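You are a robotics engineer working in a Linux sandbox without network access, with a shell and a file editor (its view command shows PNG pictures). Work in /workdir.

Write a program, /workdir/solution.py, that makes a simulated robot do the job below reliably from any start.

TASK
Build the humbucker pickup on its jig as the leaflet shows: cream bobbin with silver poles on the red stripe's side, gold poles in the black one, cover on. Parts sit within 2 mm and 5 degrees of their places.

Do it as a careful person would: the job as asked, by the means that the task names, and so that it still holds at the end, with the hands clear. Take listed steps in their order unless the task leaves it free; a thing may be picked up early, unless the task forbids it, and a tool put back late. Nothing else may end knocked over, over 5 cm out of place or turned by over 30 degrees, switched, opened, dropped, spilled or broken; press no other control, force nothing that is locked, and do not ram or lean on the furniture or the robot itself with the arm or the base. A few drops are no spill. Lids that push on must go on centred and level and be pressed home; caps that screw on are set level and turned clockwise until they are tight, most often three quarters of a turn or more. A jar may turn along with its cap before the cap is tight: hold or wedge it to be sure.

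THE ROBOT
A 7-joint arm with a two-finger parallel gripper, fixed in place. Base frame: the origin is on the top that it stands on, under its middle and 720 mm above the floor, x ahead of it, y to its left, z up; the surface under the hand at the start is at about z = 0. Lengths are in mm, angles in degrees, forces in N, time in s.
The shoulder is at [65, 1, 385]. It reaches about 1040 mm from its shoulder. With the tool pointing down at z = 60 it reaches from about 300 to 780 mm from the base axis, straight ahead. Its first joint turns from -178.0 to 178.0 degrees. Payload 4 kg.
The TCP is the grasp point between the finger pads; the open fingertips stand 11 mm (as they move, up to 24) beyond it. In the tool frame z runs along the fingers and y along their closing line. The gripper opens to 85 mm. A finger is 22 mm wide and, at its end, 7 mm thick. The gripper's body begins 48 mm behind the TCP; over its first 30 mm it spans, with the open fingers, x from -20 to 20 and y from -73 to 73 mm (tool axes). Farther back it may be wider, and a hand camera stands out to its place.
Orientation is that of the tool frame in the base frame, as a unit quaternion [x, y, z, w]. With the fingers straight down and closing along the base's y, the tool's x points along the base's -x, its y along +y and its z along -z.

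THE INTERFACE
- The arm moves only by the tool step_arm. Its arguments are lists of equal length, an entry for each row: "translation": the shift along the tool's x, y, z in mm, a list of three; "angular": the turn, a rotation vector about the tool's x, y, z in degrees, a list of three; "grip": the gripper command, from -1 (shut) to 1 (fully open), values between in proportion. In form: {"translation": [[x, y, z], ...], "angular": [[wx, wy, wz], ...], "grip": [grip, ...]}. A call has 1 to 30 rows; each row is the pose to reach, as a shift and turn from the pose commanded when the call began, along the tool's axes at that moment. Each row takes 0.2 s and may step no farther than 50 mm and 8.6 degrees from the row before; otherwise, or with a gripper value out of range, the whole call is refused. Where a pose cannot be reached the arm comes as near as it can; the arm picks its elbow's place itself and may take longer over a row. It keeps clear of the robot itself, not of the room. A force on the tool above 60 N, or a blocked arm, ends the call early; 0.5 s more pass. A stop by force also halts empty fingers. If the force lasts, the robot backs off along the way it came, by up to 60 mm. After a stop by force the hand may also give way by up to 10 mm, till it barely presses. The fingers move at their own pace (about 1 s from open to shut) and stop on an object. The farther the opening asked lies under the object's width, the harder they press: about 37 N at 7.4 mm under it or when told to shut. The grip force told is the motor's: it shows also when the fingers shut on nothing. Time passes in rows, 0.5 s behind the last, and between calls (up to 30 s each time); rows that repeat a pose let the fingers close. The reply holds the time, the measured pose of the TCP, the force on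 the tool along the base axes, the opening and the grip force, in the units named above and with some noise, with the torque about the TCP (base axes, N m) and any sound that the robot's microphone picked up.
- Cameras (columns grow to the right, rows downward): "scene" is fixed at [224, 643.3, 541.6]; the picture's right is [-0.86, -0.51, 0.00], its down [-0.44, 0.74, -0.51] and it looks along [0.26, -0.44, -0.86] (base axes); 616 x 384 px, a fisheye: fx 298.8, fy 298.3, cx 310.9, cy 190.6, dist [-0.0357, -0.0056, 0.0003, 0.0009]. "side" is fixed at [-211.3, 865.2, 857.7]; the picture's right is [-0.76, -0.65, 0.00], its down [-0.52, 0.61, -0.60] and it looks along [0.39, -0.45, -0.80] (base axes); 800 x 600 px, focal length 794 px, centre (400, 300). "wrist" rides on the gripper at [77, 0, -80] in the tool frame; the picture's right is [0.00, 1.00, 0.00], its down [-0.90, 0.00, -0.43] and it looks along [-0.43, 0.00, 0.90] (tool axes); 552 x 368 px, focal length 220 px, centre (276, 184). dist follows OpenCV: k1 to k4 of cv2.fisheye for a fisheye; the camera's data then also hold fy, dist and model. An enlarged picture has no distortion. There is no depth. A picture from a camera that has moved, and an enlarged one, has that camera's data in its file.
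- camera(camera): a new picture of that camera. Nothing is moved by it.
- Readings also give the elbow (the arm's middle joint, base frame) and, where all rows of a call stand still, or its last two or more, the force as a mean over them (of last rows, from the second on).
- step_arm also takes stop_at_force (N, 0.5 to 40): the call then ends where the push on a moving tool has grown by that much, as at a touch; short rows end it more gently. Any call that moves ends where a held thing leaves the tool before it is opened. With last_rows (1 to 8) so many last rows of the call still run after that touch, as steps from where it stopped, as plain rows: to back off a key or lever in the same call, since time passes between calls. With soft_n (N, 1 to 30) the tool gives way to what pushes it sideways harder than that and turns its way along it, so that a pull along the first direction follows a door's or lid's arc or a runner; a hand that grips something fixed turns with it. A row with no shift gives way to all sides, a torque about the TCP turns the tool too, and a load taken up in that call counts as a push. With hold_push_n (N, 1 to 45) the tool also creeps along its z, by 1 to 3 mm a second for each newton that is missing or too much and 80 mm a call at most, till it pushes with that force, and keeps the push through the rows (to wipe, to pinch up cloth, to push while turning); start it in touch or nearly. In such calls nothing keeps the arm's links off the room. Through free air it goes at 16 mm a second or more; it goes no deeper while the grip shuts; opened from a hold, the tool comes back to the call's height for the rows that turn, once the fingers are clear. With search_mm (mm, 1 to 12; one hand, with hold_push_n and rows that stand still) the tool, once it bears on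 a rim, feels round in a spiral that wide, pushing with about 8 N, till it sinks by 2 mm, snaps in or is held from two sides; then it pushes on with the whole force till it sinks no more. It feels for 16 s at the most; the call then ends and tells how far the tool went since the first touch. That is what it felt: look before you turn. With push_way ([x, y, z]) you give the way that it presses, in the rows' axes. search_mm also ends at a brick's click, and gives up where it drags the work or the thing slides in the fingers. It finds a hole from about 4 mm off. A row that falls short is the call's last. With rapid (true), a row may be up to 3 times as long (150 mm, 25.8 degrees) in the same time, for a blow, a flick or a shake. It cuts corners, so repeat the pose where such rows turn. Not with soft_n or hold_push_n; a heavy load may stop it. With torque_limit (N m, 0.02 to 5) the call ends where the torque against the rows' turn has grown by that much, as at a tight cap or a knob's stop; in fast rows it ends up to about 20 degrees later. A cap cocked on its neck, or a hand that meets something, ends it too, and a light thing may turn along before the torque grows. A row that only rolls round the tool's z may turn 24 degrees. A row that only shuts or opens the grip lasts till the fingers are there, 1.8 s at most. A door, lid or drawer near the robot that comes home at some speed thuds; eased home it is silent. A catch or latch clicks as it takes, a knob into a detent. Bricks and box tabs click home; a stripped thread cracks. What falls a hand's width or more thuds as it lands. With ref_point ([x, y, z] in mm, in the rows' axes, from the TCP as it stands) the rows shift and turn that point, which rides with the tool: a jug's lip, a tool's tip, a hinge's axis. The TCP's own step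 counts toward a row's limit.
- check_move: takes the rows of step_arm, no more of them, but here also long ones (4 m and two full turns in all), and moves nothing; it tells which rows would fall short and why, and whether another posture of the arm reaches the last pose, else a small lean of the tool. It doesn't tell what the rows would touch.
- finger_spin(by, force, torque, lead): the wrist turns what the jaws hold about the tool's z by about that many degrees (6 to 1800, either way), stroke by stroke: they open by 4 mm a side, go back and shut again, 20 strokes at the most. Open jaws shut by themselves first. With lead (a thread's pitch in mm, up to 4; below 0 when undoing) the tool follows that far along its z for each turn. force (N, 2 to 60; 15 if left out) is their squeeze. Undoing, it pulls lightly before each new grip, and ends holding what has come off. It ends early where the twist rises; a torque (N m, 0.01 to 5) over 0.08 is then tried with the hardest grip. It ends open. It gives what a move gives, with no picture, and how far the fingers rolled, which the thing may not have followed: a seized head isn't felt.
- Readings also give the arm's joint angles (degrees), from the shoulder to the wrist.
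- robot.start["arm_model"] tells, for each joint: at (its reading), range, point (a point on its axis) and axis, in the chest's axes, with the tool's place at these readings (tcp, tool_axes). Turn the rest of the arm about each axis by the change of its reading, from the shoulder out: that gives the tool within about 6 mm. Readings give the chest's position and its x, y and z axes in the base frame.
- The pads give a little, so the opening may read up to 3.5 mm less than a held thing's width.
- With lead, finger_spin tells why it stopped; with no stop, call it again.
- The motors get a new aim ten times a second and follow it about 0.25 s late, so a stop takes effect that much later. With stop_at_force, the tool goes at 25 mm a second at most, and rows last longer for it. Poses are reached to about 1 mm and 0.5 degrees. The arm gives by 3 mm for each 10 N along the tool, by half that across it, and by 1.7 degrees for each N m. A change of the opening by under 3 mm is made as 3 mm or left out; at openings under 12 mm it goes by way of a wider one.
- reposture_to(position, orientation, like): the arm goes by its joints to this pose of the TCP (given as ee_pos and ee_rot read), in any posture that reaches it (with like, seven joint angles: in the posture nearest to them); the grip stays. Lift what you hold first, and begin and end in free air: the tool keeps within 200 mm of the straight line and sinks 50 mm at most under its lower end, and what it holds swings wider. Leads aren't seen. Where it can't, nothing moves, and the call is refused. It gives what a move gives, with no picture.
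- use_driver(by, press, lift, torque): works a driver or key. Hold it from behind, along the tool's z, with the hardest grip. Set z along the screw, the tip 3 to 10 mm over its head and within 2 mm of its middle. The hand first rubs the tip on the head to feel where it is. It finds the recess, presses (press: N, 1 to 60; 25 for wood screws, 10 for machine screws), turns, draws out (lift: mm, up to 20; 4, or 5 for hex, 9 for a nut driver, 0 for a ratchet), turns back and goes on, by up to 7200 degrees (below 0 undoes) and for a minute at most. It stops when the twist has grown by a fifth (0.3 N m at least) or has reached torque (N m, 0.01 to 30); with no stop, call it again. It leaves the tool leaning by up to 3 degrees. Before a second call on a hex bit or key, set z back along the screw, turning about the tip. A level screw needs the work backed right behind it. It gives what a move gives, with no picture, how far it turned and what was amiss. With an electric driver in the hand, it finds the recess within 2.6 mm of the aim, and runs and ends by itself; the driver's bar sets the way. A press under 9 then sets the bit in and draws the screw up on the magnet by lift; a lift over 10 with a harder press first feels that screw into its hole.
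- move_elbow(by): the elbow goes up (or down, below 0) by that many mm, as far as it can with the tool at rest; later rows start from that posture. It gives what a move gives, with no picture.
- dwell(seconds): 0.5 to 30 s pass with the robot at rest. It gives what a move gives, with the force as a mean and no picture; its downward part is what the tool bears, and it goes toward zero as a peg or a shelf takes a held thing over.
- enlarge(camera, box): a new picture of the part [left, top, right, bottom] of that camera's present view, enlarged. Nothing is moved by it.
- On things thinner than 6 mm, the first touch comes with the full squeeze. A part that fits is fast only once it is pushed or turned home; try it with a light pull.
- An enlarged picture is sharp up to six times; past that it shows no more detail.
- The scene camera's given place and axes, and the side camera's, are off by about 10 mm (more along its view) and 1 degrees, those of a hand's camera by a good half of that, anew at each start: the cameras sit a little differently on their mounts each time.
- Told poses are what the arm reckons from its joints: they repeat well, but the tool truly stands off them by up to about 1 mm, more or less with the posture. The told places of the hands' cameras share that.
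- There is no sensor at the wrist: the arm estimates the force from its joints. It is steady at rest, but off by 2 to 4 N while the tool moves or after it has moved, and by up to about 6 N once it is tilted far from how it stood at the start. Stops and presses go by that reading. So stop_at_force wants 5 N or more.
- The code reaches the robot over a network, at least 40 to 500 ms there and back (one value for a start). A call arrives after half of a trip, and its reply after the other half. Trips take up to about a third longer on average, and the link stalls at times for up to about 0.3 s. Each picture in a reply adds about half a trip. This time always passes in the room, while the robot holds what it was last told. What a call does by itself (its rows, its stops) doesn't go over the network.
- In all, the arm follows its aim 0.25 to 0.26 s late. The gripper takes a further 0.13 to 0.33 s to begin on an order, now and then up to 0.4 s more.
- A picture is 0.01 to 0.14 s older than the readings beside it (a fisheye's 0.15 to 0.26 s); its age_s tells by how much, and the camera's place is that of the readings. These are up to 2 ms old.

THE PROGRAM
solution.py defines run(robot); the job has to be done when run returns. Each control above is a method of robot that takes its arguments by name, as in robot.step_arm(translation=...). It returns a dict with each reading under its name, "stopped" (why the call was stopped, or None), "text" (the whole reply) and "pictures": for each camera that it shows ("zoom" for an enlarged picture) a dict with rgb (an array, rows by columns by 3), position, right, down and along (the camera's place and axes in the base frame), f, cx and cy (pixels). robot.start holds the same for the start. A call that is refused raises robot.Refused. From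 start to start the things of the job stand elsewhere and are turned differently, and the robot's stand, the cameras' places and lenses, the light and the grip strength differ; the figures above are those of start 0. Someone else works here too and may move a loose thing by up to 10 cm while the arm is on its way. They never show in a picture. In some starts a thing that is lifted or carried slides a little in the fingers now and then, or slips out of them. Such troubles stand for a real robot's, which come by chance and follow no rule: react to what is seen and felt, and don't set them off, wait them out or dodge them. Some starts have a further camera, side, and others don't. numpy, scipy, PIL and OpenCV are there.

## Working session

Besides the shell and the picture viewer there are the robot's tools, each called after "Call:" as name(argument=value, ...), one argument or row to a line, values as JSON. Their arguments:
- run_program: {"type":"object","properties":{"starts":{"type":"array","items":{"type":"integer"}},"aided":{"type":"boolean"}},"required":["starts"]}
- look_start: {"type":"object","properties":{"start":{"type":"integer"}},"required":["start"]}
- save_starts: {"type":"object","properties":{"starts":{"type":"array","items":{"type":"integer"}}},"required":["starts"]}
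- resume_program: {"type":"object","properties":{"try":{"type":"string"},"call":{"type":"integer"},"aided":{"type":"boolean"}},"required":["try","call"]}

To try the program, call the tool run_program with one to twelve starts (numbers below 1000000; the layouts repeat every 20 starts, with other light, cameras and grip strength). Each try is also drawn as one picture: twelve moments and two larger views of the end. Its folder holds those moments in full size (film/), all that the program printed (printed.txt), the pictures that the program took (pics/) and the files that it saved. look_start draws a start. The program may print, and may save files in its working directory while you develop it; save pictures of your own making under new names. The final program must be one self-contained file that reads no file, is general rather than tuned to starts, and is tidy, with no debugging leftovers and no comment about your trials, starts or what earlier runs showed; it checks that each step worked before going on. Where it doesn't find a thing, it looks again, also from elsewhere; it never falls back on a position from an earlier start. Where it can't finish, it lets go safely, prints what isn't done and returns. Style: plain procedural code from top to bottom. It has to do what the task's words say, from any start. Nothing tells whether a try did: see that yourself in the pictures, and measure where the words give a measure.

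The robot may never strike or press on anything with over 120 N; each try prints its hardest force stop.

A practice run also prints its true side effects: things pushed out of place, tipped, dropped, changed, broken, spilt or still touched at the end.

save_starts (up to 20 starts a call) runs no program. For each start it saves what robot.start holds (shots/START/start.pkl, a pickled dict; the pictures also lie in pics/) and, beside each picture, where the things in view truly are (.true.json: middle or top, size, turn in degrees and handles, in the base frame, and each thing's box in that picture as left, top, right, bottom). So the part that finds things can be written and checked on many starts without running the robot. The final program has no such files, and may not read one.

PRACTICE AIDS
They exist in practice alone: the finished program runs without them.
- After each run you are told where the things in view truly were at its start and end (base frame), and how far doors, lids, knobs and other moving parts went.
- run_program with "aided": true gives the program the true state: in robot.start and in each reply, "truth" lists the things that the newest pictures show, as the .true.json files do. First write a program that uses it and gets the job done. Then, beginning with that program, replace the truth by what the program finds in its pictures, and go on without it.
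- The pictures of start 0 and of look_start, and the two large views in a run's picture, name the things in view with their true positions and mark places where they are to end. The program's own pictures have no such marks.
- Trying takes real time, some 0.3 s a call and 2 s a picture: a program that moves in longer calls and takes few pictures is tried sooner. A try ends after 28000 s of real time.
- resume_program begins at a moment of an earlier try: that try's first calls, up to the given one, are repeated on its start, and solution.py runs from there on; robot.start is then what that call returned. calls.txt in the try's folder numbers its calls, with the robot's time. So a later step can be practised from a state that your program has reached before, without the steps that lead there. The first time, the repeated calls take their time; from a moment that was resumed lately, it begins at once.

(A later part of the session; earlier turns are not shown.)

```bash
cd /workdir && sed -n 1130,1480p solution.py
```

```text
def fit_pole(guess, views):
    spread = (1.5, 1.5, 0.5, 0, 0, 0) if tilt_of(guess) < 10 else (2, 2, 2, 8, 8, 8)
    pose = fit("pole", guess, views, spread, (2, 1.5, 1, 0.7, 0.5), shift(*middle_of("pole", guess)))[0]
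    return pose, pole_quality(pose, views)


def pole_guesses(cell, views, frame, half_size):
    """Poses of what may be poles, standing, lying or leaning on the surfaces in the patch."""
    step, length = 0.85, SIZE["pole"][2]
    ground = plan_grid(frame, half_size, step, 0)
    free = ~behind_leaflet(cell, ground)
    surface = np.maximum(floor_height(cell, ground), covered_height(cell, ground)).astype(np.float32)
    lowest, highest = (near(surface, np.ones((21, 21))) for near in (cv2.erode, cv2.dilate))

    def search(edges, height, yaws, allowed, least):
        if not (allowed & free).any():
            return []
        grid = plan_grid(frame, half_size, step, height)
        scores, angles = zip(*(match(softened(edge_field(view, grid)[0], 0.6), edges, step, yaws) for view in views))
        yaw = yaw_of(frame) + np.angle(np.exp(2j * np.radians(angles)).sum(0), deg=True) / 2
        score = (np.mean(scores, axis=0) + np.min(scores, axis=0)) / 2 * (allowed & free)
        return [(index, shift(*grid[index]) @ turn(z=yaw[index])) for index in peaks(score, 6 / step, least, 8)]

    for level in np.unique(surface):
        allowed = cv2.dilate((surface == level).astype(np.uint8), np.ones((7, 7))) > 0
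        for _, guess in search(POLE_TOP, level + length, [0], allowed, 0.2):
            yield guess
    for level in np.arange(0, surface.max() + 2.3, 4.5):
        allowed = (lowest < level + 2.3) & (highest > level - 2.3)
        for index, guess in search(POLE_SIDE, level + POLE_RADIUS, range(0, 180, 12), allowed, 0.2):
            for lean in (0, -35, 35) if highest[index] > lowest[index] else (0,):
                pose = guess @ turn(y=90 + lean) @ shift(z=length / 2)
                if support("streaks", pose, views) > 0.2:
                    yield pose


def known_rings(cell):
    """The middles of the holes and of the fitted poles' tops, which can pass for a loose pole's top."""
    rings = [apply(cell.board, (*hole, RACK_TOP)) for hole in RACK_HOLES]
    rings += [apply(part.pose, (x, 0, 4.9)) for part in cell.built if part.shape == "bobbin" for x in HOLES_X]
    for part in cell.loose + cell.built:
        rows = {"bobbin": (0,), "cover": (-ROW_Y, ROW_Y)}.get(part.shape, ())
        rings += [apply(part.pose, (x, y, 0)) for x in HOLES_X for y in rows]
    return np.array(rings)


def off_line(points, view, target):
    """How near the line of sight to the target passes any of the points."""
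    eye = view.pose[:3, 3]
    return min((norm(np.cross(point - eye, target - eye)) / norm(target - eye) for point in points), default=np.inf)


def find_poles(cell, views, frame, half_size):
    """The poles in the patch, without those that would stick in something or repeat a clearer one."""
    solid = fixtures(cell) + [b for part in cell.loose + cell.built if part.shape != "pole"
                              for b in part_blocks(part.shape, part.pose)]
    fits = [fit_pole(guess, views) for guess in pole_guesses(cell, views, frame, half_size)]
    found = []
    for pose, quality in sorted(fits, key=lambda result: -result[1]):
        if quality < 0.25 or distances(solid, apply(pose, [(0, 0, z) for z in (-5, -7, -9.5)])).min() < 3:
            continue
        if tilt_of(pose) < 10 and all(off_line(known_rings(cell), view, pose[:3, 3]) < 2 for view in views):
            continue
        clearer = [middle_of("pole", part.pose) for part in found]
        if all(off_line(clearer, view, middle_of("pole", pose)) > 6 for view in views):
            found.append(levelled(cell, as_part("pole", pose, quality, views)))
    return best_apart(found)


def missing(cell):
    return [step for step in STEPS if not any(part.step is step for part in cell.built)]


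def may_be(name, other):
    """Whether two names can mean the same part; a bobbin on its side is just a "bobbin"."""
    return name in other or other in name


def shortfall(cell, name, least_quality):
    """How many of the parts of this name that are still needed have not been seen that well."""
    return (sum(may_be(step.name, name) for step in missing(cell))
            - sum(may_be(part.name, name) and part.quality > least_quality for part in cell.loose))


def inspect(cell, patches, half_size, height, slant=0.35, levels=(21, 35, 50)):
    """Looks at these patches of the bench, and renews what is known of the loose parts in them."""
    set_opening(cell, FULL_OPENING)
    seen = []
    for frame in patches:
        with suppress(Trouble):
            seen.append((look_twice(cell, frame, np.add(half_size, 14), height, slant), frame, half_size))
    cell.loose = [part for part in cell.loose
                  if not any(within(frame, half_size, part, -3) for _, frame, _ in seen)]
    shapes = {step.shape for step in missing(cell)} - {"pole"}
    for patch in seen:
        cell.loose = best_apart(cell.loose + find_flat_parts(cell, *patch, shapes, levels))
    for patch in seen:
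        if shortfall(cell, "bobbin", 0.6) > 0:
            cell.loose = best_apart(cell.loose + find_flat_parts(cell, *patch, ["edgewise"], levels))
    for patch in seen:
        cell.loose = best_apart(cell.loose + find_poles(cell, *patch))
    cell.loose = [part for part in cell.loose if part.quality > (0.45 if part.shape == "pole" else 0.75)
                  or shortfall(cell, part.name, part.quality) > 0]


def patch_at(cell, point):
    return shift(*point[:2], 15) @ turn(z=yaw_of(cell.board))


def look_closely(cell, point, shape):
    """Inspects the bench round the point; from other angles if it has been inspected before."""
    half_size, height = ((50, 38), 150) if shape == "pole" else ((80, 60), 200)
    repeats = sum(norm(point[:2] - before[:2]) < 15 for before in cell.looked_at)
    cell.looked_at.append(point)
    patch = patch_at(cell, point) @ turn(z=(0, 25, -25, 50, -50)[repeats % 5])
    inspect(cell, [patch], half_size, height, (0.35, 0.25, 0.45)[repeats % 3])
    for part in cell.loose:
        part.close_up |= within(patch, half_size, part, -3)


def survey(cell):
    """Looks over the board and the bench round it; wider and from other places each time."""
    if cell.surveys < 2:
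        xs, ys, slant = (205, 0, -205), (-115, 65), 0.35 - 0.1 * cell.surveys
    else:
        stagger = (0, 50, -50, 25, -25)[(cell.surveys - 2) % 5]
        xs, ys = np.add((300, 100, -100, -300), stagger), np.add((-215, -40, 110), stagger / 2)
        slant = 0.45 - 0.15 * (cell.surveys % 2)
    patches = [cell.board @ shift(x, y, 15) for row, y in enumerate(ys) for x in xs[::(-1) ** row]]
    inspect(cell, patches, (105, 92), 250, slant, (21, 35, 50) if cell.surveys else (21,))
    cell.surveys += 1


def look_for(cell, wanted, point):
    """Looks round this point, and wider if a part like the wanted one has gone from there."""
    look_closely(cell, point, wanted.shape)
    if shortfall(cell, wanted.name, 0.33) > 0:
        inspect(cell, [patch_at(cell, point)], (112, 105), 270)


# ---------------------------------------------------------------- planning grasps and placings

GRIP_DEPTHS = {"plate": (6, 4, 2.4), "bobbin": (8, 4.4, 3.2), "edgewise": (7, 5),
               "pole": (8, 6, 4.2), "cover": (9, 6, 4)}
ENGAGEMENT = {"plate": 8.7, "bobbin": 10.0, "pole": 14.0, "cover": 14.0}
PAD_HALF_WIDTH, TURNING_LEAN, TOPPLING_LEAN = 11.0, 50.0, 46.0
REGRASP_COST = 6.0


def hand_gap(blocks, openings, tools):
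    return min(clearance(blocks, hand_balls(opening), tools) for opening in openings)


def way_out(tool):
    """The most upward direction in which the fingers can leave what is between them."""
    way = np.array([0, 0, 1]) - tool[:3, 1] * tool[2, 1]
    return way / norm(way)


def squared(shape, in_hand, opening):
    """The pose in the hand that a part takes once the jaws have shut on it to this opening."""
    middle = middle_of(shape, in_hand)
    up = in_hand[:3, 2] * (-1 if in_hand[2, 2] > 0 else 1)
    lie = turn(y=np.degrees(np.arctan2(-up[0], -up[2]))) @ turn(x=180)
    if shape == "pole" and opening > 15:
        lie = turn(z=-90) @ turn(y=-90)
    return shift(middle[0], 0, middle[2]) @ lie @ shift(z=SIZE[shape][2] / 2)


def upright_grasps(part):
    """Ways to take a part from above: cost, whether to regrasp, width between the pads, fingertips' pose."""
    _, width, height = SIZE[part.shape]
    if part.shape == "pole":
        yaws, alongs, rolls = range(0, 360, 15), (0, -5, 5), (0,)
    else:
        yaws, alongs = (0, 180), (0, -12, 12, -24, 24)
        rolls = range(-35, 36, 5) if tilt_of(part.pose) > 4 else (0, -6, 6, -12, 12)
    for yaw, along, roll, pitch in product(yaws, alongs, rolls, (0, -8, 8, -16, 16, -24, 24)):
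        askew = abs(roll) > 8
        depths = [height / 2 + more for more in (5, 3.5, 2, 0.5)] if askew else GRIP_DEPTHS[part.shape]
        for rank, depth in enumerate(depths):
            cost = abs(pitch) / 10 + abs(roll) / 5 + abs(along) / max(alongs) * 1.5 + rank * 0.7
            tips = (part.pose @ turn(z=yaw) @ shift(along, 0, -height / 2) @ turn(x=roll)
                    @ shift(z=height / 2 - depth) @ turn(y=pitch) @ turn(x=180))
            yield cost, askew or part.shape == "edgewise", width, tips


def lying_grasps(part):
    """The same for a pole that lies or leans: at a slant by one end, to turn it upright, else square on."""
    middle, width = middle_of("pole", part.pose), SIZE["pole"][1]
    for end, facing, (rank, below) in product((1, -1), (0, 180), enumerate((3.7, 3.0))):
        axis = part.pose[:3, 2] * end
        slope = np.degrees(np.arcsin(axis[2]))
        along_pole = shift(*middle) @ turn(z=np.degrees(np.arctan2(axis[1], axis[0]))) @ turn(y=-slope)
        for lean, corner in product((TURNING_LEAN, TURNING_LEAN + 10, TURNING_LEAN - 5), (4.5, 6, 3)):
            if lean - slope <= TURNING_LEAN + 3:
                cost = abs(lean - TURNING_LEAN) / 8 + abs(corner - 4.5) / 3 + rank + facing / 90
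                yield cost, True, width, (along_pole @ shift(corner, 0, -below) @ turn(y=lean)
                                          @ shift(-PAD_HALF_WIDTH) @ turn(z=180 - facing) @ turn(x=180))
        for lean, along in product((0, 10, 20), (0, 4, 8)):
            yield (5 + lean / 10 + along / 5 + rank, True, width,
                   along_pole @ shift(along, 0, -below) @ turn(y=lean) @ turn(z=facing) @ turn(x=180))
    yield from pinches(part)


def pinches(part):
    """The same from above, by its ends or askew, for a pole that has rolled against something."""
    skin = apply(part.pose, np.vstack([arc(0, 0, -z, POLE_RADIUS, 24)[:, :3]
                                       for z in np.linspace(0, SIZE["pole"][2], 20)]))
    above = shift(*middle_of("pole", part.pose)) @ turn(z=yaw_of(part.pose @ turn(y=-90)))
    radius, bearing = to_polar(above)[:2]
    lean = turn(*turn(z=bearing)[:3, 1] * np.degrees((np.clip(radius, 272, 705) - radius) / WRIST_TO_TCP))
    for angle, along in product(range(0, 360, 10), np.arange(-15, 15.1, 1.5)):
        pads = above @ turn(z=angle) @ shift(along)
        x, y, _ = apply(inv(pads), skin).T
        between = np.abs(x) < PAD_HALF_WIDTH
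        bite = np.ptp(x[between]) if between.any() else 0
        for rank, below in enumerate((3.7, 2.5, 1.5) if bite > 4 else ()):
            cost = 8 + abs((angle + 45) % 90 - 45) / 15 + max(0, 9 - bite) / 2 + abs(along) / 15 + rank
            tips = pads @ shift(0, (y[between].min() + y[between].max()) / 2, -below) @ turn(x=180)
            tips[:3, :3] = lean[:3, :3] @ tips[:3, :3]
            yield cost, True, round(np.ptp(y[between])), tips


def grasps(cell, part, seat):
    """Plans for taking the part, the best first; those that can seat it at once are preferred."""
    width = SIZE[part.shape][1]
    lying = part.shape == "pole" and tilt_of(part.pose) > 10
    plans = []
    for cost, regrasp, span, tips in (lying_grasps if lying else upright_grasps)(part):
        goal = tips @ shift(z=-tip_reach(width))
        stop = shift(*way_out(goal) * 34) @ goal
        turning = abs(to_polar(goal)[5] - to_polar(cell.aim)[5]) / 400
        cost += strain(goal) + turning + REGRASP_COST * regrasp
        plans.append(SimpleNamespace(cost=cost, goal=goal, stop=stop, regrasp=regrasp, span=span))
    others, itself = obstacles(cell, without=part), part_blocks(part.shape, part.pose)[:1]

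    def surcharge(plan):
        way = line_to(plan.stop, plan.goal, 12)
        if strain(plan.stop, 10) == np.inf or hand_gap(others, {width, plan.span}, plan.goal) < 0.6:
            return np.inf
        gaps = {opening: min(hand_gap(others, [opening], way) + 0.5, hand_gap(itself, [opening], plan.goal) - 0.5, 3.5)
                for opening in (plan.span + spare for spare in (4, 6, 10, 15))}
        plan.opening = max(gaps, key=gaps.get)
        if gaps[plan.opening] < 1.1:
            return np.inf
        later = 3.0 * sum(alike(plan.goal, mishap, 15, 20) for mishap in cell.mishaps)
        if not plan.regrasp:
            in_hand = squared(part.shape, inv(plan.goal) @ part.pose, width)
            later += min([REGRASP_COST] + [placing.cost for placing in placings(cell, part, in_hand, seat)])
        return max(0, 3.5 - gaps[plan.opening]) / 2 + later

    return cheapest(plans, surcharge)


def placings(cell, part, in_hand, seat):
    """Plans for bringing a held part to its seat; play tells how far over it the fingers must stop."""
    width = SIZE[part.shape][1]
    blocks, plans = obstacles(cell, without=part), []
    for yaw in (0, 180, 90, -90) if part.shape == "pole" else (0, 180):
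        seated = seat @ turn(z=yaw) @ inv(in_hand)
        if tilt_of(seated) > 30 or strain(seated) == np.inf:
            continue
        for play in np.arange(-3, ENGAGEMENT[part.shape] - 3.9):
            goal = shift(z=play) @ seated
            if hand_gap(blocks, [width, width + 5], goal) > 0.5:
                plans.append(SimpleNamespace(cost=strain(seated) + (abs(yaw) == 90) * 1.5, yaw=yaw, play=play,
                                             goal=goal, stop=shift(z=ENGAGEMENT[part.shape] + 14) @ seated))
                break
    return sorted(plans, key=lambda plan: plan.cost)


def resting_places(cell, part):
    """Plans for setting a held part down on the board or just before it, upright if the hand can.

    A bobbin on its side is leant over so far that it falls flat."""
    length, width, height = SIZE[part.shape]
    upright = tilt_of(part.in_hand) < 95 - TURNING_LEAN + 3
    lie = shift(z=height) if upright else shift(z=POLE_RADIUS) @ turn(y=90) @ shift(z=height / 2)
    if not upright and (lie @ inv(part.in_hand))[2, 2] > 0:
        lie = lie @ turn(z=180)
    if part.shape == "edgewise":
        lie = shift(y=height / 2) @ turn(x=TOPPLING_LEAN) @ shift(0, width / 2, height)
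    load, plans = load_balls(part.shape, part.in_hand), []
    for floor, ys in ((BOARD_TOP, range(-70, 71, 14)), (0, (-140, -160))):
        raised = [b for b in obstacles(cell) if b.top > floor + 1]
        for x, y in product(range(-230, 231, 20), ys):
            spot = cell.board @ shift(x, y, floor)
            room = min(distances(raised, apply(spot, (0, 0, 3))), 270 - abs(x), abs(abs(y) - 100) + 12)
            cost = (max(0, 45 + length / 3 - room) / 8 + abs(to_polar(spot)[0] - (420 if upright else 500)) / 120
                    + norm(spot[:2, 3] - cell.aim[:2, 3]) / 400 + (floor == 0) * 1.5)
            for yaw in range(0, 360, 30 if upright else 180) if room > width / 2 + 14 else ():
                goal = spot @ turn(z=yaw) @ lie @ inv(part.in_hand)
                if (floor_height(cell, apply(goal, load[:, :3])) == floor).all():
                    plans.append(SimpleNamespace(cost=cost + strain(goal) + abs(to_polar(goal)[5]) / 180,
                                                 goal=goal, stop=shift(z=30) @ goal, raised=raised))

    def surcharge(plan):
        gap = min(hand_gap(plan.raised, [width + 12], plan.goal), clearance(plan.raised, load, plan.goal) - 6)
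        return max(0, 12 - gap) / 4 if gap > 4 else np.inf

    return cheapest(plans, surcharge)


# ---------------------------------------------------------------- watching the build

SEEN_WELL = {"plate": 0.4, "bobbin": 0.5, "edgewise": 0.35, "pole": 0.3, "cover": 0.35}


def surround(shape, pose, margin):
    """The corners of a box round a part."""
    length, width, height = SIZE[shape]
    length = 113 if shape == "plate" else length
    return apply(pose, list(product((-length / 2 - margin, length / 2 + margin),
                                    (-width / 2 - margin, width / 2 + margin), (-height - margin, margin))))


def seat_of(cell, step):
    """Where the step's part belongs. Parts have play on their pins, so a pole goes by its own bobbin."""
    for host in cell.built:
        if step.shape == "pole" and host.shape == "bobbin" and host.step.place[1] == step.place[1]:
            return host.pose @ shift(*np.subtract(step.place, host.step.place))
    return cell.jig @ shift(*step.place)


def move_jig(cell, jig):
    for part in cell.built:
        part.pose = jig @ inv(cell.jig) @ part.pose
    cell.jig = jig


def fit_jig(cell, views):
    """Measures the jig and the parts on it anew; tells whether it is still about where it was."""
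    shape = [("jig", np.eye(4))] + [(part.shape, shift(*part.step.place)) for part in cell.built
                                    if part.shape != "pole"]
    covered = hidden_by(cell.built + cell.loose + ([cell.held] if cell.held else []))
    poles = [b for part in cell.built if part.shape == "pole" for b in part_blocks(part.shape, part.pose)]

    def hidden(eye, points):
        return covered(eye, points) | (distances(poles, points) < 1.5)

    jig = best_fit(shape, [cell.jig @ shift(x) for x in (0, -2, 2)], views, (1.5, 1.5, 0, 0, 0, 1),
                   (2, 1.5, 1, 0.7, 0.5), hidden=hidden)[0]
    alone, quality = fit("jig", jig, views, (1, 1, 1.5, 0.7, 0.7, 0.5), (2, 1.5, 1, 0.7), hidden=hidden)
    if quality < 0.45 or norm(alone[:2, 3] - jig[:2, 3]) > 2.5:
        return False
    cell.jig = jig
    for part in sorted(cell.built, key=lambda part: part.shape == "pole"):
        part.pose = seat_of(cell, part.step)
        if part.shape == "bobbin":
            pose, quality = fit("bobbin", part.pose, views, (1, 1, 0.7, 0, 0, 1), (1.5, 1, 0.7, 0.5, 0.4),
```

```bash
cd /workdir && sed -n 1480,1805p solution.py
```

```text
            pose, quality = fit("bobbin", part.pose, views, (1, 1, 0.7, 0, 0, 1), (1.5, 1, 0.7, 0.5, 0.4),
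                                hidden=hidden)
            part.pose = pose if quality > SEEN_WELL["bobbin"] else part.pose
    return True


def track_jig(cell):
    """The same from where the hand is."""
    return fit_jig(cell, [snap(cell, corners_of(cell.jig @ shift(z=JIG_BASE), (82, 52)))])


def look_at_jig(cell):
    """Two views of the jig, which is searched for if it has been moved."""
    for _ in range(3):
        views = look_twice(cell, cell.jig @ shift(z=35), (85, 55), 170, 0.45)
        if fit_jig(cell, views):
            return views
        yaw = yaw_of(cell.board)
        overview = look(cell, cell.jig, (190, 150), (0, 0, 330), (yaw - 90, yaw + 90, yaw, yaw + 180))
        for _, jig in jig_candidates(overview, cell.jig, (150, 150), 1.2)[:1]:
            move_jig(cell, fit("jig", jig, [overview], (3, 3, 0, 0, 0, 3), (3, 2, 1.5, 1))[0])
    raise Trouble("the jig is not where it was")


def fills_hole(seat, views):
    """Tells a pole from its empty hole by the height at which views from either side show a ring."""
    top, hole = (fit(ring, seat, views, (0.8, 0.8, 0.4, 0, 0, 0), (1.5, 1, 0.7, 0.5))[1]
                 for ring in ("pole top", "hole"))
    return top > hole - 0.38


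def seen_at_seat(cell, step, views):
    """The part that these views show in or just over the step's seat, or None."""
    spread = (0.3, 0.3, 2, 0, 0, 0) if step.shape == "pole" else (0.8, 0.8, 1.5, 2, 2, 0.8)
    hidden = hidden_by([part for part in cell.built if part.step is not step])
    seat = seat_of(cell, step)
    pose, quality = best_fit(step.shape, [seat @ shift(z=z) for z in (0, 3, 6, 9, 12, 14)], views, spread,
                             (1.5, 1, 0.7, 0.5), hidden=hidden)
    height = pose[2, 3] - seat[2, 3]
    if quality < SEEN_WELL[step.shape] or height < -2.5:
        return None
    if step.shape == "pole" and len(views) > 1 and height < 2 and not fills_hole(seat, views):
        return None
    if step.shape == "cover" and bobbin_name(views, seat_of(cell, STEPS[1])) == "cream bobbin":
        return None
    return as_part(step.shape, pose, quality, views)


def is_seated(cell, step, part):
    """Whether this is the step's part, sitting at its seat."""
    if part is None or part.name != step.name:
        return False
    off = to_vector(inv(seat_of(cell, step)) @ part.pose)
    return norm(off[:2]) < 1.8 and off[2] < 1.8 and norm(off[3:]) < 3.5


def count_as_fitted(cell, step, part):
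    part.step, part.pose = step, seat_of(cell, step)
    cell.loose = [other for other in cell.loose if not (other.shape == part.shape and overlap(other, part))]
    cell.built.append(part)


def examine(cell, shape):
    """Looks from both ends at what is in the seats for this shape; tells whether a part sits badly."""
    set_opening(cell, FULL_OPENING)
    views, sits_badly = look_at_jig(cell), False
    for step in STEPS:
        if step.shape == shape:
            cell.built = [part for part in cell.built if part.step is not step]
            part = seen_at_seat(cell, step, views)
            if is_seated(cell, step, part):
                count_as_fitted(cell, step, part)
            elif part is not None:
                part.close_up = sits_badly = True
                cell.loose = [other for other in cell.loose if not overlap(other, part)] + [part]
    return sits_badly


# ---------------------------------------------------------------- handling a part

# A shiny pole in the fingers is this much nearer to the camera's side than its outline looks.
SHINE_OFFSET = 0.35
# Where to aim, attempt by attempt, from where the seat is seen: along and across the fingers' width.
AIM_OFFSETS = ((0, 0), (0, 0), (-0.7, 0), (0.7, 0), (0, -0.5), (0, 0.5), (0, 0))


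def is_gripping(cell):
    return cell.held is not None and cell.reading["grip_width"] > SIZE[cell.held.shape][1] - 3.6


def check_grip(cell):
    if not is_gripping(cell):
        raise Trouble(f"the {cell.held.name} is not in the fingers")


def confirm(cell, part):
    """Looks at the part from just over it; returns how far it stands off what was thought."""
    view = snap(cell, surround(part.shape, part.pose, 6))
    upright_pole = part.shape == "pole" and tilt_of(part.pose) < 10
    guesses = [shift(x, y) @ part.pose for x, y in ((0, 0), (2, 0), (-2, 0), (0, 2), (0, -2))]
    pose, quality = best_fit(part.shape, guesses, [view], (2, 2, 0, 0, 0, 0 if upright_pole else 3),
                             (2, 1.5, 1, 0.7, 0.5), shift(*middle_of(part.shape, part.pose)),
                             hidden_by([other for other in cell.loose + cell.built if other is not part]))
    if part.shape == "pole":
        quality = max(quality, pole_quality(pose, [view]))
    if quality < SEEN_WELL[part.shape] or as_part(part.shape, pose, quality, [view]).name != part.name:
        raise Trouble(f"the {part.name} is not where it was seen")
    change, part.pose = pose @ inv(part.pose), pose
    return change


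def pick(cell, part, step):
    """Takes the part and lifts it; tells whether it has to be set down and taken anew."""
    width = SIZE[part.shape][1]
    cell.mishaps.append(part.pose)
    set_opening(cell, width + 10)
    plan = travel(cell, grasps(cell, part, seat_of(cell, step)))
    cell.mishaps[-1] = plan.goal
    set_opening(cell, plan.opening)
    change = confirm(cell, part)
    stop, goal = change @ plan.stop, change @ plan.goal
    away = way_out(goal)
    sinking = tip_reach(width) - tip_reach(plan.opening)
    on_floor = hand_gap(fixtures(cell), [plan.opening], shift(*away * (-sinking - 1.5)) @ goal) < 0
    glide(cell, stop)
    stopped = glide(cell, shift(*away * (-sinking - 3) * on_floor) @ goal, 3, stop_at_force=7)
    if (cell.tool - goal)[:3, 3] @ away > 2.5:
        glide(cell, stop)
        raise Trouble(f"the fingers met something on their way to the {part.name}")
    if stopped:
        glide(cell, shift(*away * (sinking + 0.7)) @ cell.tool)
    set_opening(cell, width - 8)
    part.in_hand = squared(part.shape, inv(cell.tool) @ part.pose, cell.reading["grip_width"])
    cell.loose.remove(part)
    cell.held, gripped_at = part, cell.aim
    check_grip(cell)
    askew = abs(cell.reading["grip_width"] - width) > 1.5
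    for height in (7, 30):
        glide(cell, shift(z=height) @ gripped_at, 8)
        check_grip(cell)
        if cell.reading["force"][2] < -6:
            glide(cell, gripped_at, 3, stop_at_force=20)
            let_go(cell)
            raise Trouble(f"the {part.name} is caught on something")
    cell.mishaps.pop()
    return plan.regrasp or askew


def measure_in_hand(cell):
    """Finds how the part sits in the fingers, where it may have slid or swung; tells whether it could."""
    check_grip(cell)
    part = cell.held
    part.pose = cell.tool @ part.in_hand
    view = snap(cell, surround(part.shape, part.pose, 7))
    pads = view.tool @ shift(z=tip_reach(SIZE[part.shape][1]) - 4)
    guesses = [pads @ shift(slide, 0, sink) @ turn(y=swing) @ inv(pads) @ view.tool @ part.in_hand
               for slide, sink, swing in sorted(product((0, -4, 4), (0, 4), (0, -10, 10)), key=np.count_nonzero)]
    pose, quality = best_fit(part.shape, guesses, [view], (2, 0.6, 1, 1, 2, 0.7), (2.5, 1.5, 1, 0.7, 0.5, 0.4), pads)
    if quality <= SEEN_WELL[part.shape]:
        return False
    part.in_hand = shift(SHINE_OFFSET * (part.shape == "pole")) @ inv(view.tool) @ pose
    part.pose = view.tool @ part.in_hand
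    return True


def let_go(cell):
    """Opens the fingers a little and lifts them off the part."""
    cell.held = None
    cell.doubt = cell.tool[:3, 3]
    set_opening(cell, cell.reading["grip_width"] + 6)
    glide(cell, shift(*way_out(cell.aim) * 45) @ cell.aim, 8)


def set_down(cell):
    """Puts the held part on a free stretch of the board."""
    part = cell.held
    measure_in_hand(cell)
    plan = travel(cell, resting_places(cell, part))
    resting = plan.goal @ part.in_hand
    measure_in_hand(cell)
    goal = resting @ inv(part.in_hand)
    glide(cell, shift(z=12) @ goal, 6)
    if glide(cell, shift(z=-4) @ goal, 2, stop_at_force=6):
        glide(cell, shift(z=0.5) @ cell.tool)
    check_grip(cell)
    part.pose, part.close_up = resting, False
    cell.loose.append(part)
    let_go(cell)
    cell.doubt = resting[:3, 3]


def lower_in(cell, plan, seat, by_feel):
    """Lowers the held part onto its seat, feeling round for the holes if asked; tells whether it is well in."""
    def is_in():
        check_grip(cell)
        return (cell.tool @ cell.held.in_hand)[2, 3] - seat[2, 3] < max(plan.play, 0) + 2

    glide(cell, plan.stop)
    glide(cell, shift(z=-10) @ plan.stop, 5)
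    check_grip(cell)
    glide(cell, plan.goal, 1.2, stop_at_force=8)
    if by_feel and not is_in():
        send(cell, [cell.aim] * 3, hold_push_n=8, search_mm=4, push_way=(-cell.aim[2, :3]).tolist())
        if plan.play > 0:
            glide(cell, shift(z=1) @ cell.aim)
    return is_in()


def insert(cell, step):
    """Brings the held part over its seat, aims it by sight, lowers it until it is well in, and lets go."""
    part = cell.held
    plan = travel(cell, placings(cell, part, part.in_hand, seat_of(cell, step)))
    for attempt, offset in enumerate(AIM_OFFSETS, start=1):
        if not measure_in_hand(cell):
            raise Trouble(f"the {part.name} does not sit well in the fingers")
        if not track_jig(cell):
            raise Trouble("the jig is not where it was")
        seat = shift(*cell.tool[:2, :2] @ offset) @ seat_of(cell, step)
        plans = [again for again in placings(cell, part, part.in_hand, seat) if again.yaw == plan.yaw]
        if not plans:
            break
        plan = plans[0]
        if lower_in(cell, plan, seat, by_feel=attempt == len(AIM_OFFSETS)):
            let_go(cell)
            return
        glide(cell, shift(z=plan.stop[2, 3] - cell.aim[2, 3]) @ cell.aim, 6)
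    raise Trouble(f"the {part.name} does not go in")


# ---------------------------------------------------------------- the job

MOST_TRIES = 30


def choose(cell, name):
    """The loose part of this name that is easiest to take, unless one has landed on the build."""
    def in_the_way(part):
        return within(cell.jig, (58, 34), part)

    def difficulty(part):
        mishaps = sum(norm(mishap[:2, 3] - part.pose[:2, 3]) < 25 for mishap in cell.mishaps)
        return mishaps + (tilt_of(part.pose) > 10) * 0.3 - part.quality - 2 * in_the_way(part)

    if all(difficulty(part) > 2 + cell.surveys for part in cell.loose if may_be(part.name, name)):
        survey(cell)
    stock = [part for part in cell.loose if may_be(part.name, name) or in_the_way(part)]
    if not stock:
        raise Trouble(f"no {name} was found")
    return min(stock, key=difficulty)


def try_step(cell, step):
    """Fits the step's part, or else gets nearer to that; cell.doubt is left at where to look next."""
    part = choose(cell, step.name)
    if not part.close_up and (tilt_of(part.pose) > 4 or part.quality < 0.4):
        look_for(cell, part, middle_of(part.shape, part.pose))
        return
    cell.doubt = middle_of(part.shape, part.pose)
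    if pick(cell, part, step) or part.name != step.name:
        set_down(cell)
        return
    insert(cell, step)
    count_as_fitted(cell, step, part)
    looks_right = track_jig(cell) and is_seated(
        cell, step, seen_at_seat(cell, step, [snap(cell, surround(part.shape, part.pose, 12))]))
    if not looks_right or all(other.name != step.name for other in missing(cell)):
        examine(cell, step.shape)
    if step in missing(cell):
        raise Trouble(f"the {step.name} is not seated")
    cell.doubt = None


def clear_up(cell, step):
    """Frees the hand, and looks at the place where things may have changed."""
    if is_gripping(cell):
        if not track_jig(cell):
            look_at_jig(cell)
        set_down(cell)
    elif cell.held:
        let_go(cell)
    rise(cell, 110)
    sits_badly = norm(cell.doubt[:2] - cell.jig[:2, 3]) < 60 and examine(cell, step.shape)
    if step in missing(cell) and not sits_badly:
        look_for(cell, step, cell.doubt)
    cell.doubt = None


def build(cell):
    """Works through the leaflet's steps; whatever goes wrong is looked at and tried again."""
    step, tries = None, Counter()
    while missing(cell) or cell.doubt is not None:
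        if cell.doubt is None:
            step = missing(cell)[0]
        tries[step] += 1
        if tries[step] > MOST_TRIES:
            raise Trouble(f"the {step.name} could not be fitted")
        try:
            if cell.doubt is None:
                try_step(cell, step)
            else:
                clear_up(cell, step)
        except (Trouble, cell.robot.Refused) as trouble:
            print(f"Trying again: {trouble}.")


def give_up(cell):
    """Gets rid of a held part gently: on a free place if there is one, else on whatever is under it."""
    try:
        set_down(cell)
    except (Trouble, cell.robot.Refused):
        glide(cell, shift(z=24 - cell.aim[2, 3]) @ cell.aim, 4, stop_at_force=6)
        let_go(cell)


def run(robot):
    cell = new_cell(robot)
    try:
        find_station(cell)
        survey(cell)
        build(cell)
        print("The pickup is built.")
    except (Trouble, robot.Refused) as trouble:
        print(f"Stopped: {trouble}. Not fitted: {', '.join(step.name for step in missing(cell))}.")
        if is_gripping(cell):
            give_up(cell)
    rise(cell, 180)
```

```bash
cd /workdir && wc -l runs/028_start714/calls.txt && head -150 runs/028_start714/calls.txt | cut -c1-160 | tail -110; ls runs/028_start714/pics | head -80
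```

```text
522 runs/028_start714/calls.txt
41 53.6 s check_move
42 57.4 s step_arm
43 57.5 s enlarge
44 57.7 s check_move
45 61.3 s step_arm
46 61.4 s enlarge
47 61.6 s check_move
48 63.6 s step_arm
49 63.7 s enlarge
50 63.9 s check_move
51 67.3 s step_arm
52 67.4 s enlarge
53 67.6 s check_move
54 68.8 s step_arm
55 68.9 s enlarge
56 69.1 s check_move
57 71.1 s step_arm
58 71.2 s enlarge
59 71.5 s check_move
60 72.8 s step_arm
61 72.9 s enlarge
62 73.2 s check_move
63 75.5 s step_arm
64 75.6 s enlarge
65 95.9 s step_arm
66 96.7 s check_move
67 101.3 s step_arm
68 101.4 s enlarge
69 102.5 s step_arm
70 105.7 s step_arm
71 107.6 s step_arm
72 108.6 s step_arm
73 110.0 s step_arm
74 110.1 s check_move
75 111.9 s step_arm
76 113.7 s step_arm
77 115.7 s step_arm
78 117.9 s step_arm
79 118.0 s check_move
80 121.8 s step_arm
81 121.9 s enlarge
82 122.2 s check_move
83 123.9 s step_arm
84 124.0 s enlarge
85 130.9 s step_arm
86 133.7 s check_move
87 138.3 s step_arm
88 139.7 s step_arm
89 141.2 s step_arm
90 141.3 s enlarge
91 142.4 s step_arm
92 146.1 s step_arm
93 147.0 s step_arm
94 149.0 s step_arm
95 151.2 s step_arm
96 153.2 s step_arm
97 154.4 s step_arm
98 156.6 s step_arm
99 156.8 s check_move
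100 161.4 s step_arm
101 161.5 s enlarge
102 161.7 s check_move
103 163.9 s step_arm
104 164.0 s enlarge
105 169.5 s step_arm
106 171.8 s check_move
107 176.2 s step_arm
108 176.3 s enlarge
109 177.3 s step_arm
110 180.7 s step_arm
111 183.0 s step_arm
112 185.1 s step_arm
113 186.3 s step_arm
114 187.7 s step_arm
115 190.0 s step_arm
116 190.2 s check_move
117 194.0 s step_arm
118 194.1 s enlarge
119 194.3 s check_move
120 195.9 s step_arm
121 196.0 s enlarge
122 201.6 s step_arm
123 203.8 s check_move
124 208.4 s step_arm
125 209.8 s step_arm
126 211.4 s step_arm
127 211.5 s enlarge
128 212.5 s step_arm
129 216.2 s step_arm
130 217.2 s step_arm
131 219.6 s step_arm
132 221.0 s step_arm
133 222.9 s step_arm
134 224.1 s step_arm
135 226.3 s step_arm
136 226.5 s check_move
137 230.3 s step_arm
138 230.4 s enlarge
139 230.6 s check_move
140 232.8 s step_arm
141 232.9 s enlarge
142 238.5 s step_arm
143 240.8 s check_move
144 245.5 s step_arm
145 246.5 s step_arm
146 246.6 s enlarge
147 247.6 s step_arm
148 251.2 s step_arm
149 252.2 s step_arm
150 254.0 s step_arm
000_scene.json
000_scene.png
000_side.json
000_side.png
000_wrist.json
000_wrist.png
007_zoom.json
007_zoom.png
011_zoom.json
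011_zoom.png
014_zoom.json
014_zoom.png
018_zoom.json
018_zoom.png
021_zoom.json
021_zoom.png
028_zoom.json
028_zoom.png
033_zoom.json
033_zoom.png
036_zoom.json
036_zoom.png
041_zoom.json
041_zoom.png
044_zoom.json
044_zoom.png
048_zoom.json
048_zoom.png
051_zoom.json
051_zoom.png
055_zoom.json
055_zoom.png
058_zoom.json
058_zoom.png
062_zoom.json
062_zoom.png
065_zoom.json
065_zoom.png
068_zoom.json
068_zoom.png
072_zoom.json
072_zoom.png
075_zoom.json
075_zoom.png
081_zoom.json
081_zoom.png
097_zoom.json
097_zoom.png
100_zoom.json
100_zoom.png
108_zoom.json
108_zoom.png
121_zoom.json
121_zoom.png
125_zoom.json
125_zoom.png
130_zoom.json
130_zoom.png
141_zoom.json
141_zoom.png
144_zoom.json
144_zoom.png
151_zoom.json
151_zoom.png
164_zoom.json
164_zoom.png
167_zoom.json
167_zoom.png
173_zoom.json
173_zoom.png
186_zoom.json
186_zoom.png
189_zoom.json
189_zoom.png
195_zoom.json
195_zoom.png
207_zoom.json
207_zoom.png
210_zoom.json
210_zoom.png
```

```bash
cd /workdir && cat > sheet.py <<'EOF'
import sys, glob, os
from PIL import Image, ImageDraw
d, lo, hi, out = sys.argv[1], int(sys.argv[2]), int(sys.argv[3]), sys.argv[4]
cols = int(sys.argv[5]) if len(sys.argv) > 5 else 4
w = int(sys.argv[6]) if len(sys.argv) > 6 else 480
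fs = [f for f in sorted(glob.glob(d + '/pics/*_zoom.png'), key=lambda f:int(os.path.basename(f).split('_')[0])) if lo <= int(os.path.basename(f).split('_')[0]) <= hi]
h = w * 2 // 3
S = Image.new('RGB', (cols * w, (len(fs) + cols - 1) // cols * h))
for i, f in enumerate(fs):
    im = Image.open(f).convert('RGB').resize((w, h), Image.LANCZOS)
    ImageDraw.Draw(im).text((4, 4), os.path.basename(f), fill=(255, 0, 0))
    S.paste(im, (i % cols * w, i // cols * h))
S.save(out)
print(len(fs), S.size)
EOF
python3 sheet.py runs/028_start714 76 215 v714a.png 4 480; sed -n 150,260p runs/028_start714/calls.txt | tr '\n' ';'
```

```text
18 (1920, 1600)
150 254.0 s step_arm;151 256.3 s step_arm;152 258.2 s step_arm;153 259.4 s step_arm;154 261.6 s step_arm;155 261.9 s check_move;156 265.6 s step_arm;157 265.9 s enlarge;158 266.1 s check_move;159 267.9 s step_arm;160 268.0 s enlarge;161 273.7 s step_arm;162 274.9 s check_move;163 278.9 s step_arm;164 280.5 s step_arm;165 280.6 s enlarge;166 281.6 s step_arm;167 285.4 s step_arm;168 286.3 s step_arm;169 288.2 s step_arm;170 290.0 s step_arm;171 292.0 s step_arm;172 293.2 s step_arm;173 295.4 s step_arm;174 295.5 s check_move;175 298.3 s step_arm;176 298.4 s enlarge;177 298.6 s check_move;178 300.4 s step_arm;179 300.5 s enlarge;180 307.5 s step_arm;181 308.4 s check_move;182 312.2 s step_arm;183 314.0 s step_arm;184 314.1 s enlarge;185 315.1 s step_arm;186 318.7 s step_arm;187 319.7 s step_arm;188 321.9 s step_arm;189 322.9 s step_arm;190 324.2 s step_arm;191 325.8 s step_arm;192 327.8 s step_arm;193 328.8 s step_arm;194 330.9 s step_arm;195 331.1 s check_move;196 335.3 s step_arm;197 335.4 s enlarge;198 335.6 s check_move;199 339.2 s step_arm;200 339.3 s enlarge;201 345.0 s step_arm;202 345.8 s check_move;203 350.3 s step_arm;204 352.3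 s step_arm;205 353.9 s step_arm;206 354.0 s enlarge;207 355.1 s step_arm;208 358.4 s step_arm;209 359.4 s step_arm;210 361.2 s step_arm;211 363.0 s step_arm;212 365.0 s step_arm;213 366.3 s step_arm;214 368.3 s step_arm;215 368.5 s check_move;216 372.1 s step_arm;217 372.1 s enlarge;218 372.4 s check_move;219 374.2 s step_arm;220 374.2 s enlarge;221 380.2 s step_arm;222 381.0 s check_move;223 385.6 s step_arm;224 386.4 s step_arm;225 388.0 s step_arm;226 388.1 s enlarge;227 389.1 s step_arm;228 392.9 s step_arm;229 393.9 s step_arm;230 395.9 s step_arm;231 396.9 s step_arm;232 398.2 s step_arm;233 398.3 s check_move;234 401.1 s step_arm;235 401.2 s enlarge;236 401.4 s enlarge;237 402.4 s step_arm;238 403.8 s step_arm;239 407.4 s step_arm;240 409.6 s step_arm;241 411.6 s step_arm;242 411.7 s enlarge;243 411.9 s enlarge;244 413.9 s step_arm;245 414.1 s check_move;246 418.5 s step_arm;247 418.6 s enlarge;248 418.8 s check_move;249 420.6 s step_arm;250 420.7 s enlarge;251 423.1 s step_arm;252 423.8 s check_move;253 427.0 s step_arm;254 427.1 s enlarge;255 428.3 s step_arm;256 431.5 s step_arm;257 433.4 s step_arm;258 434.4 s step_arm;259 435.8 s step_arm;260 435.9 s check_move;
```

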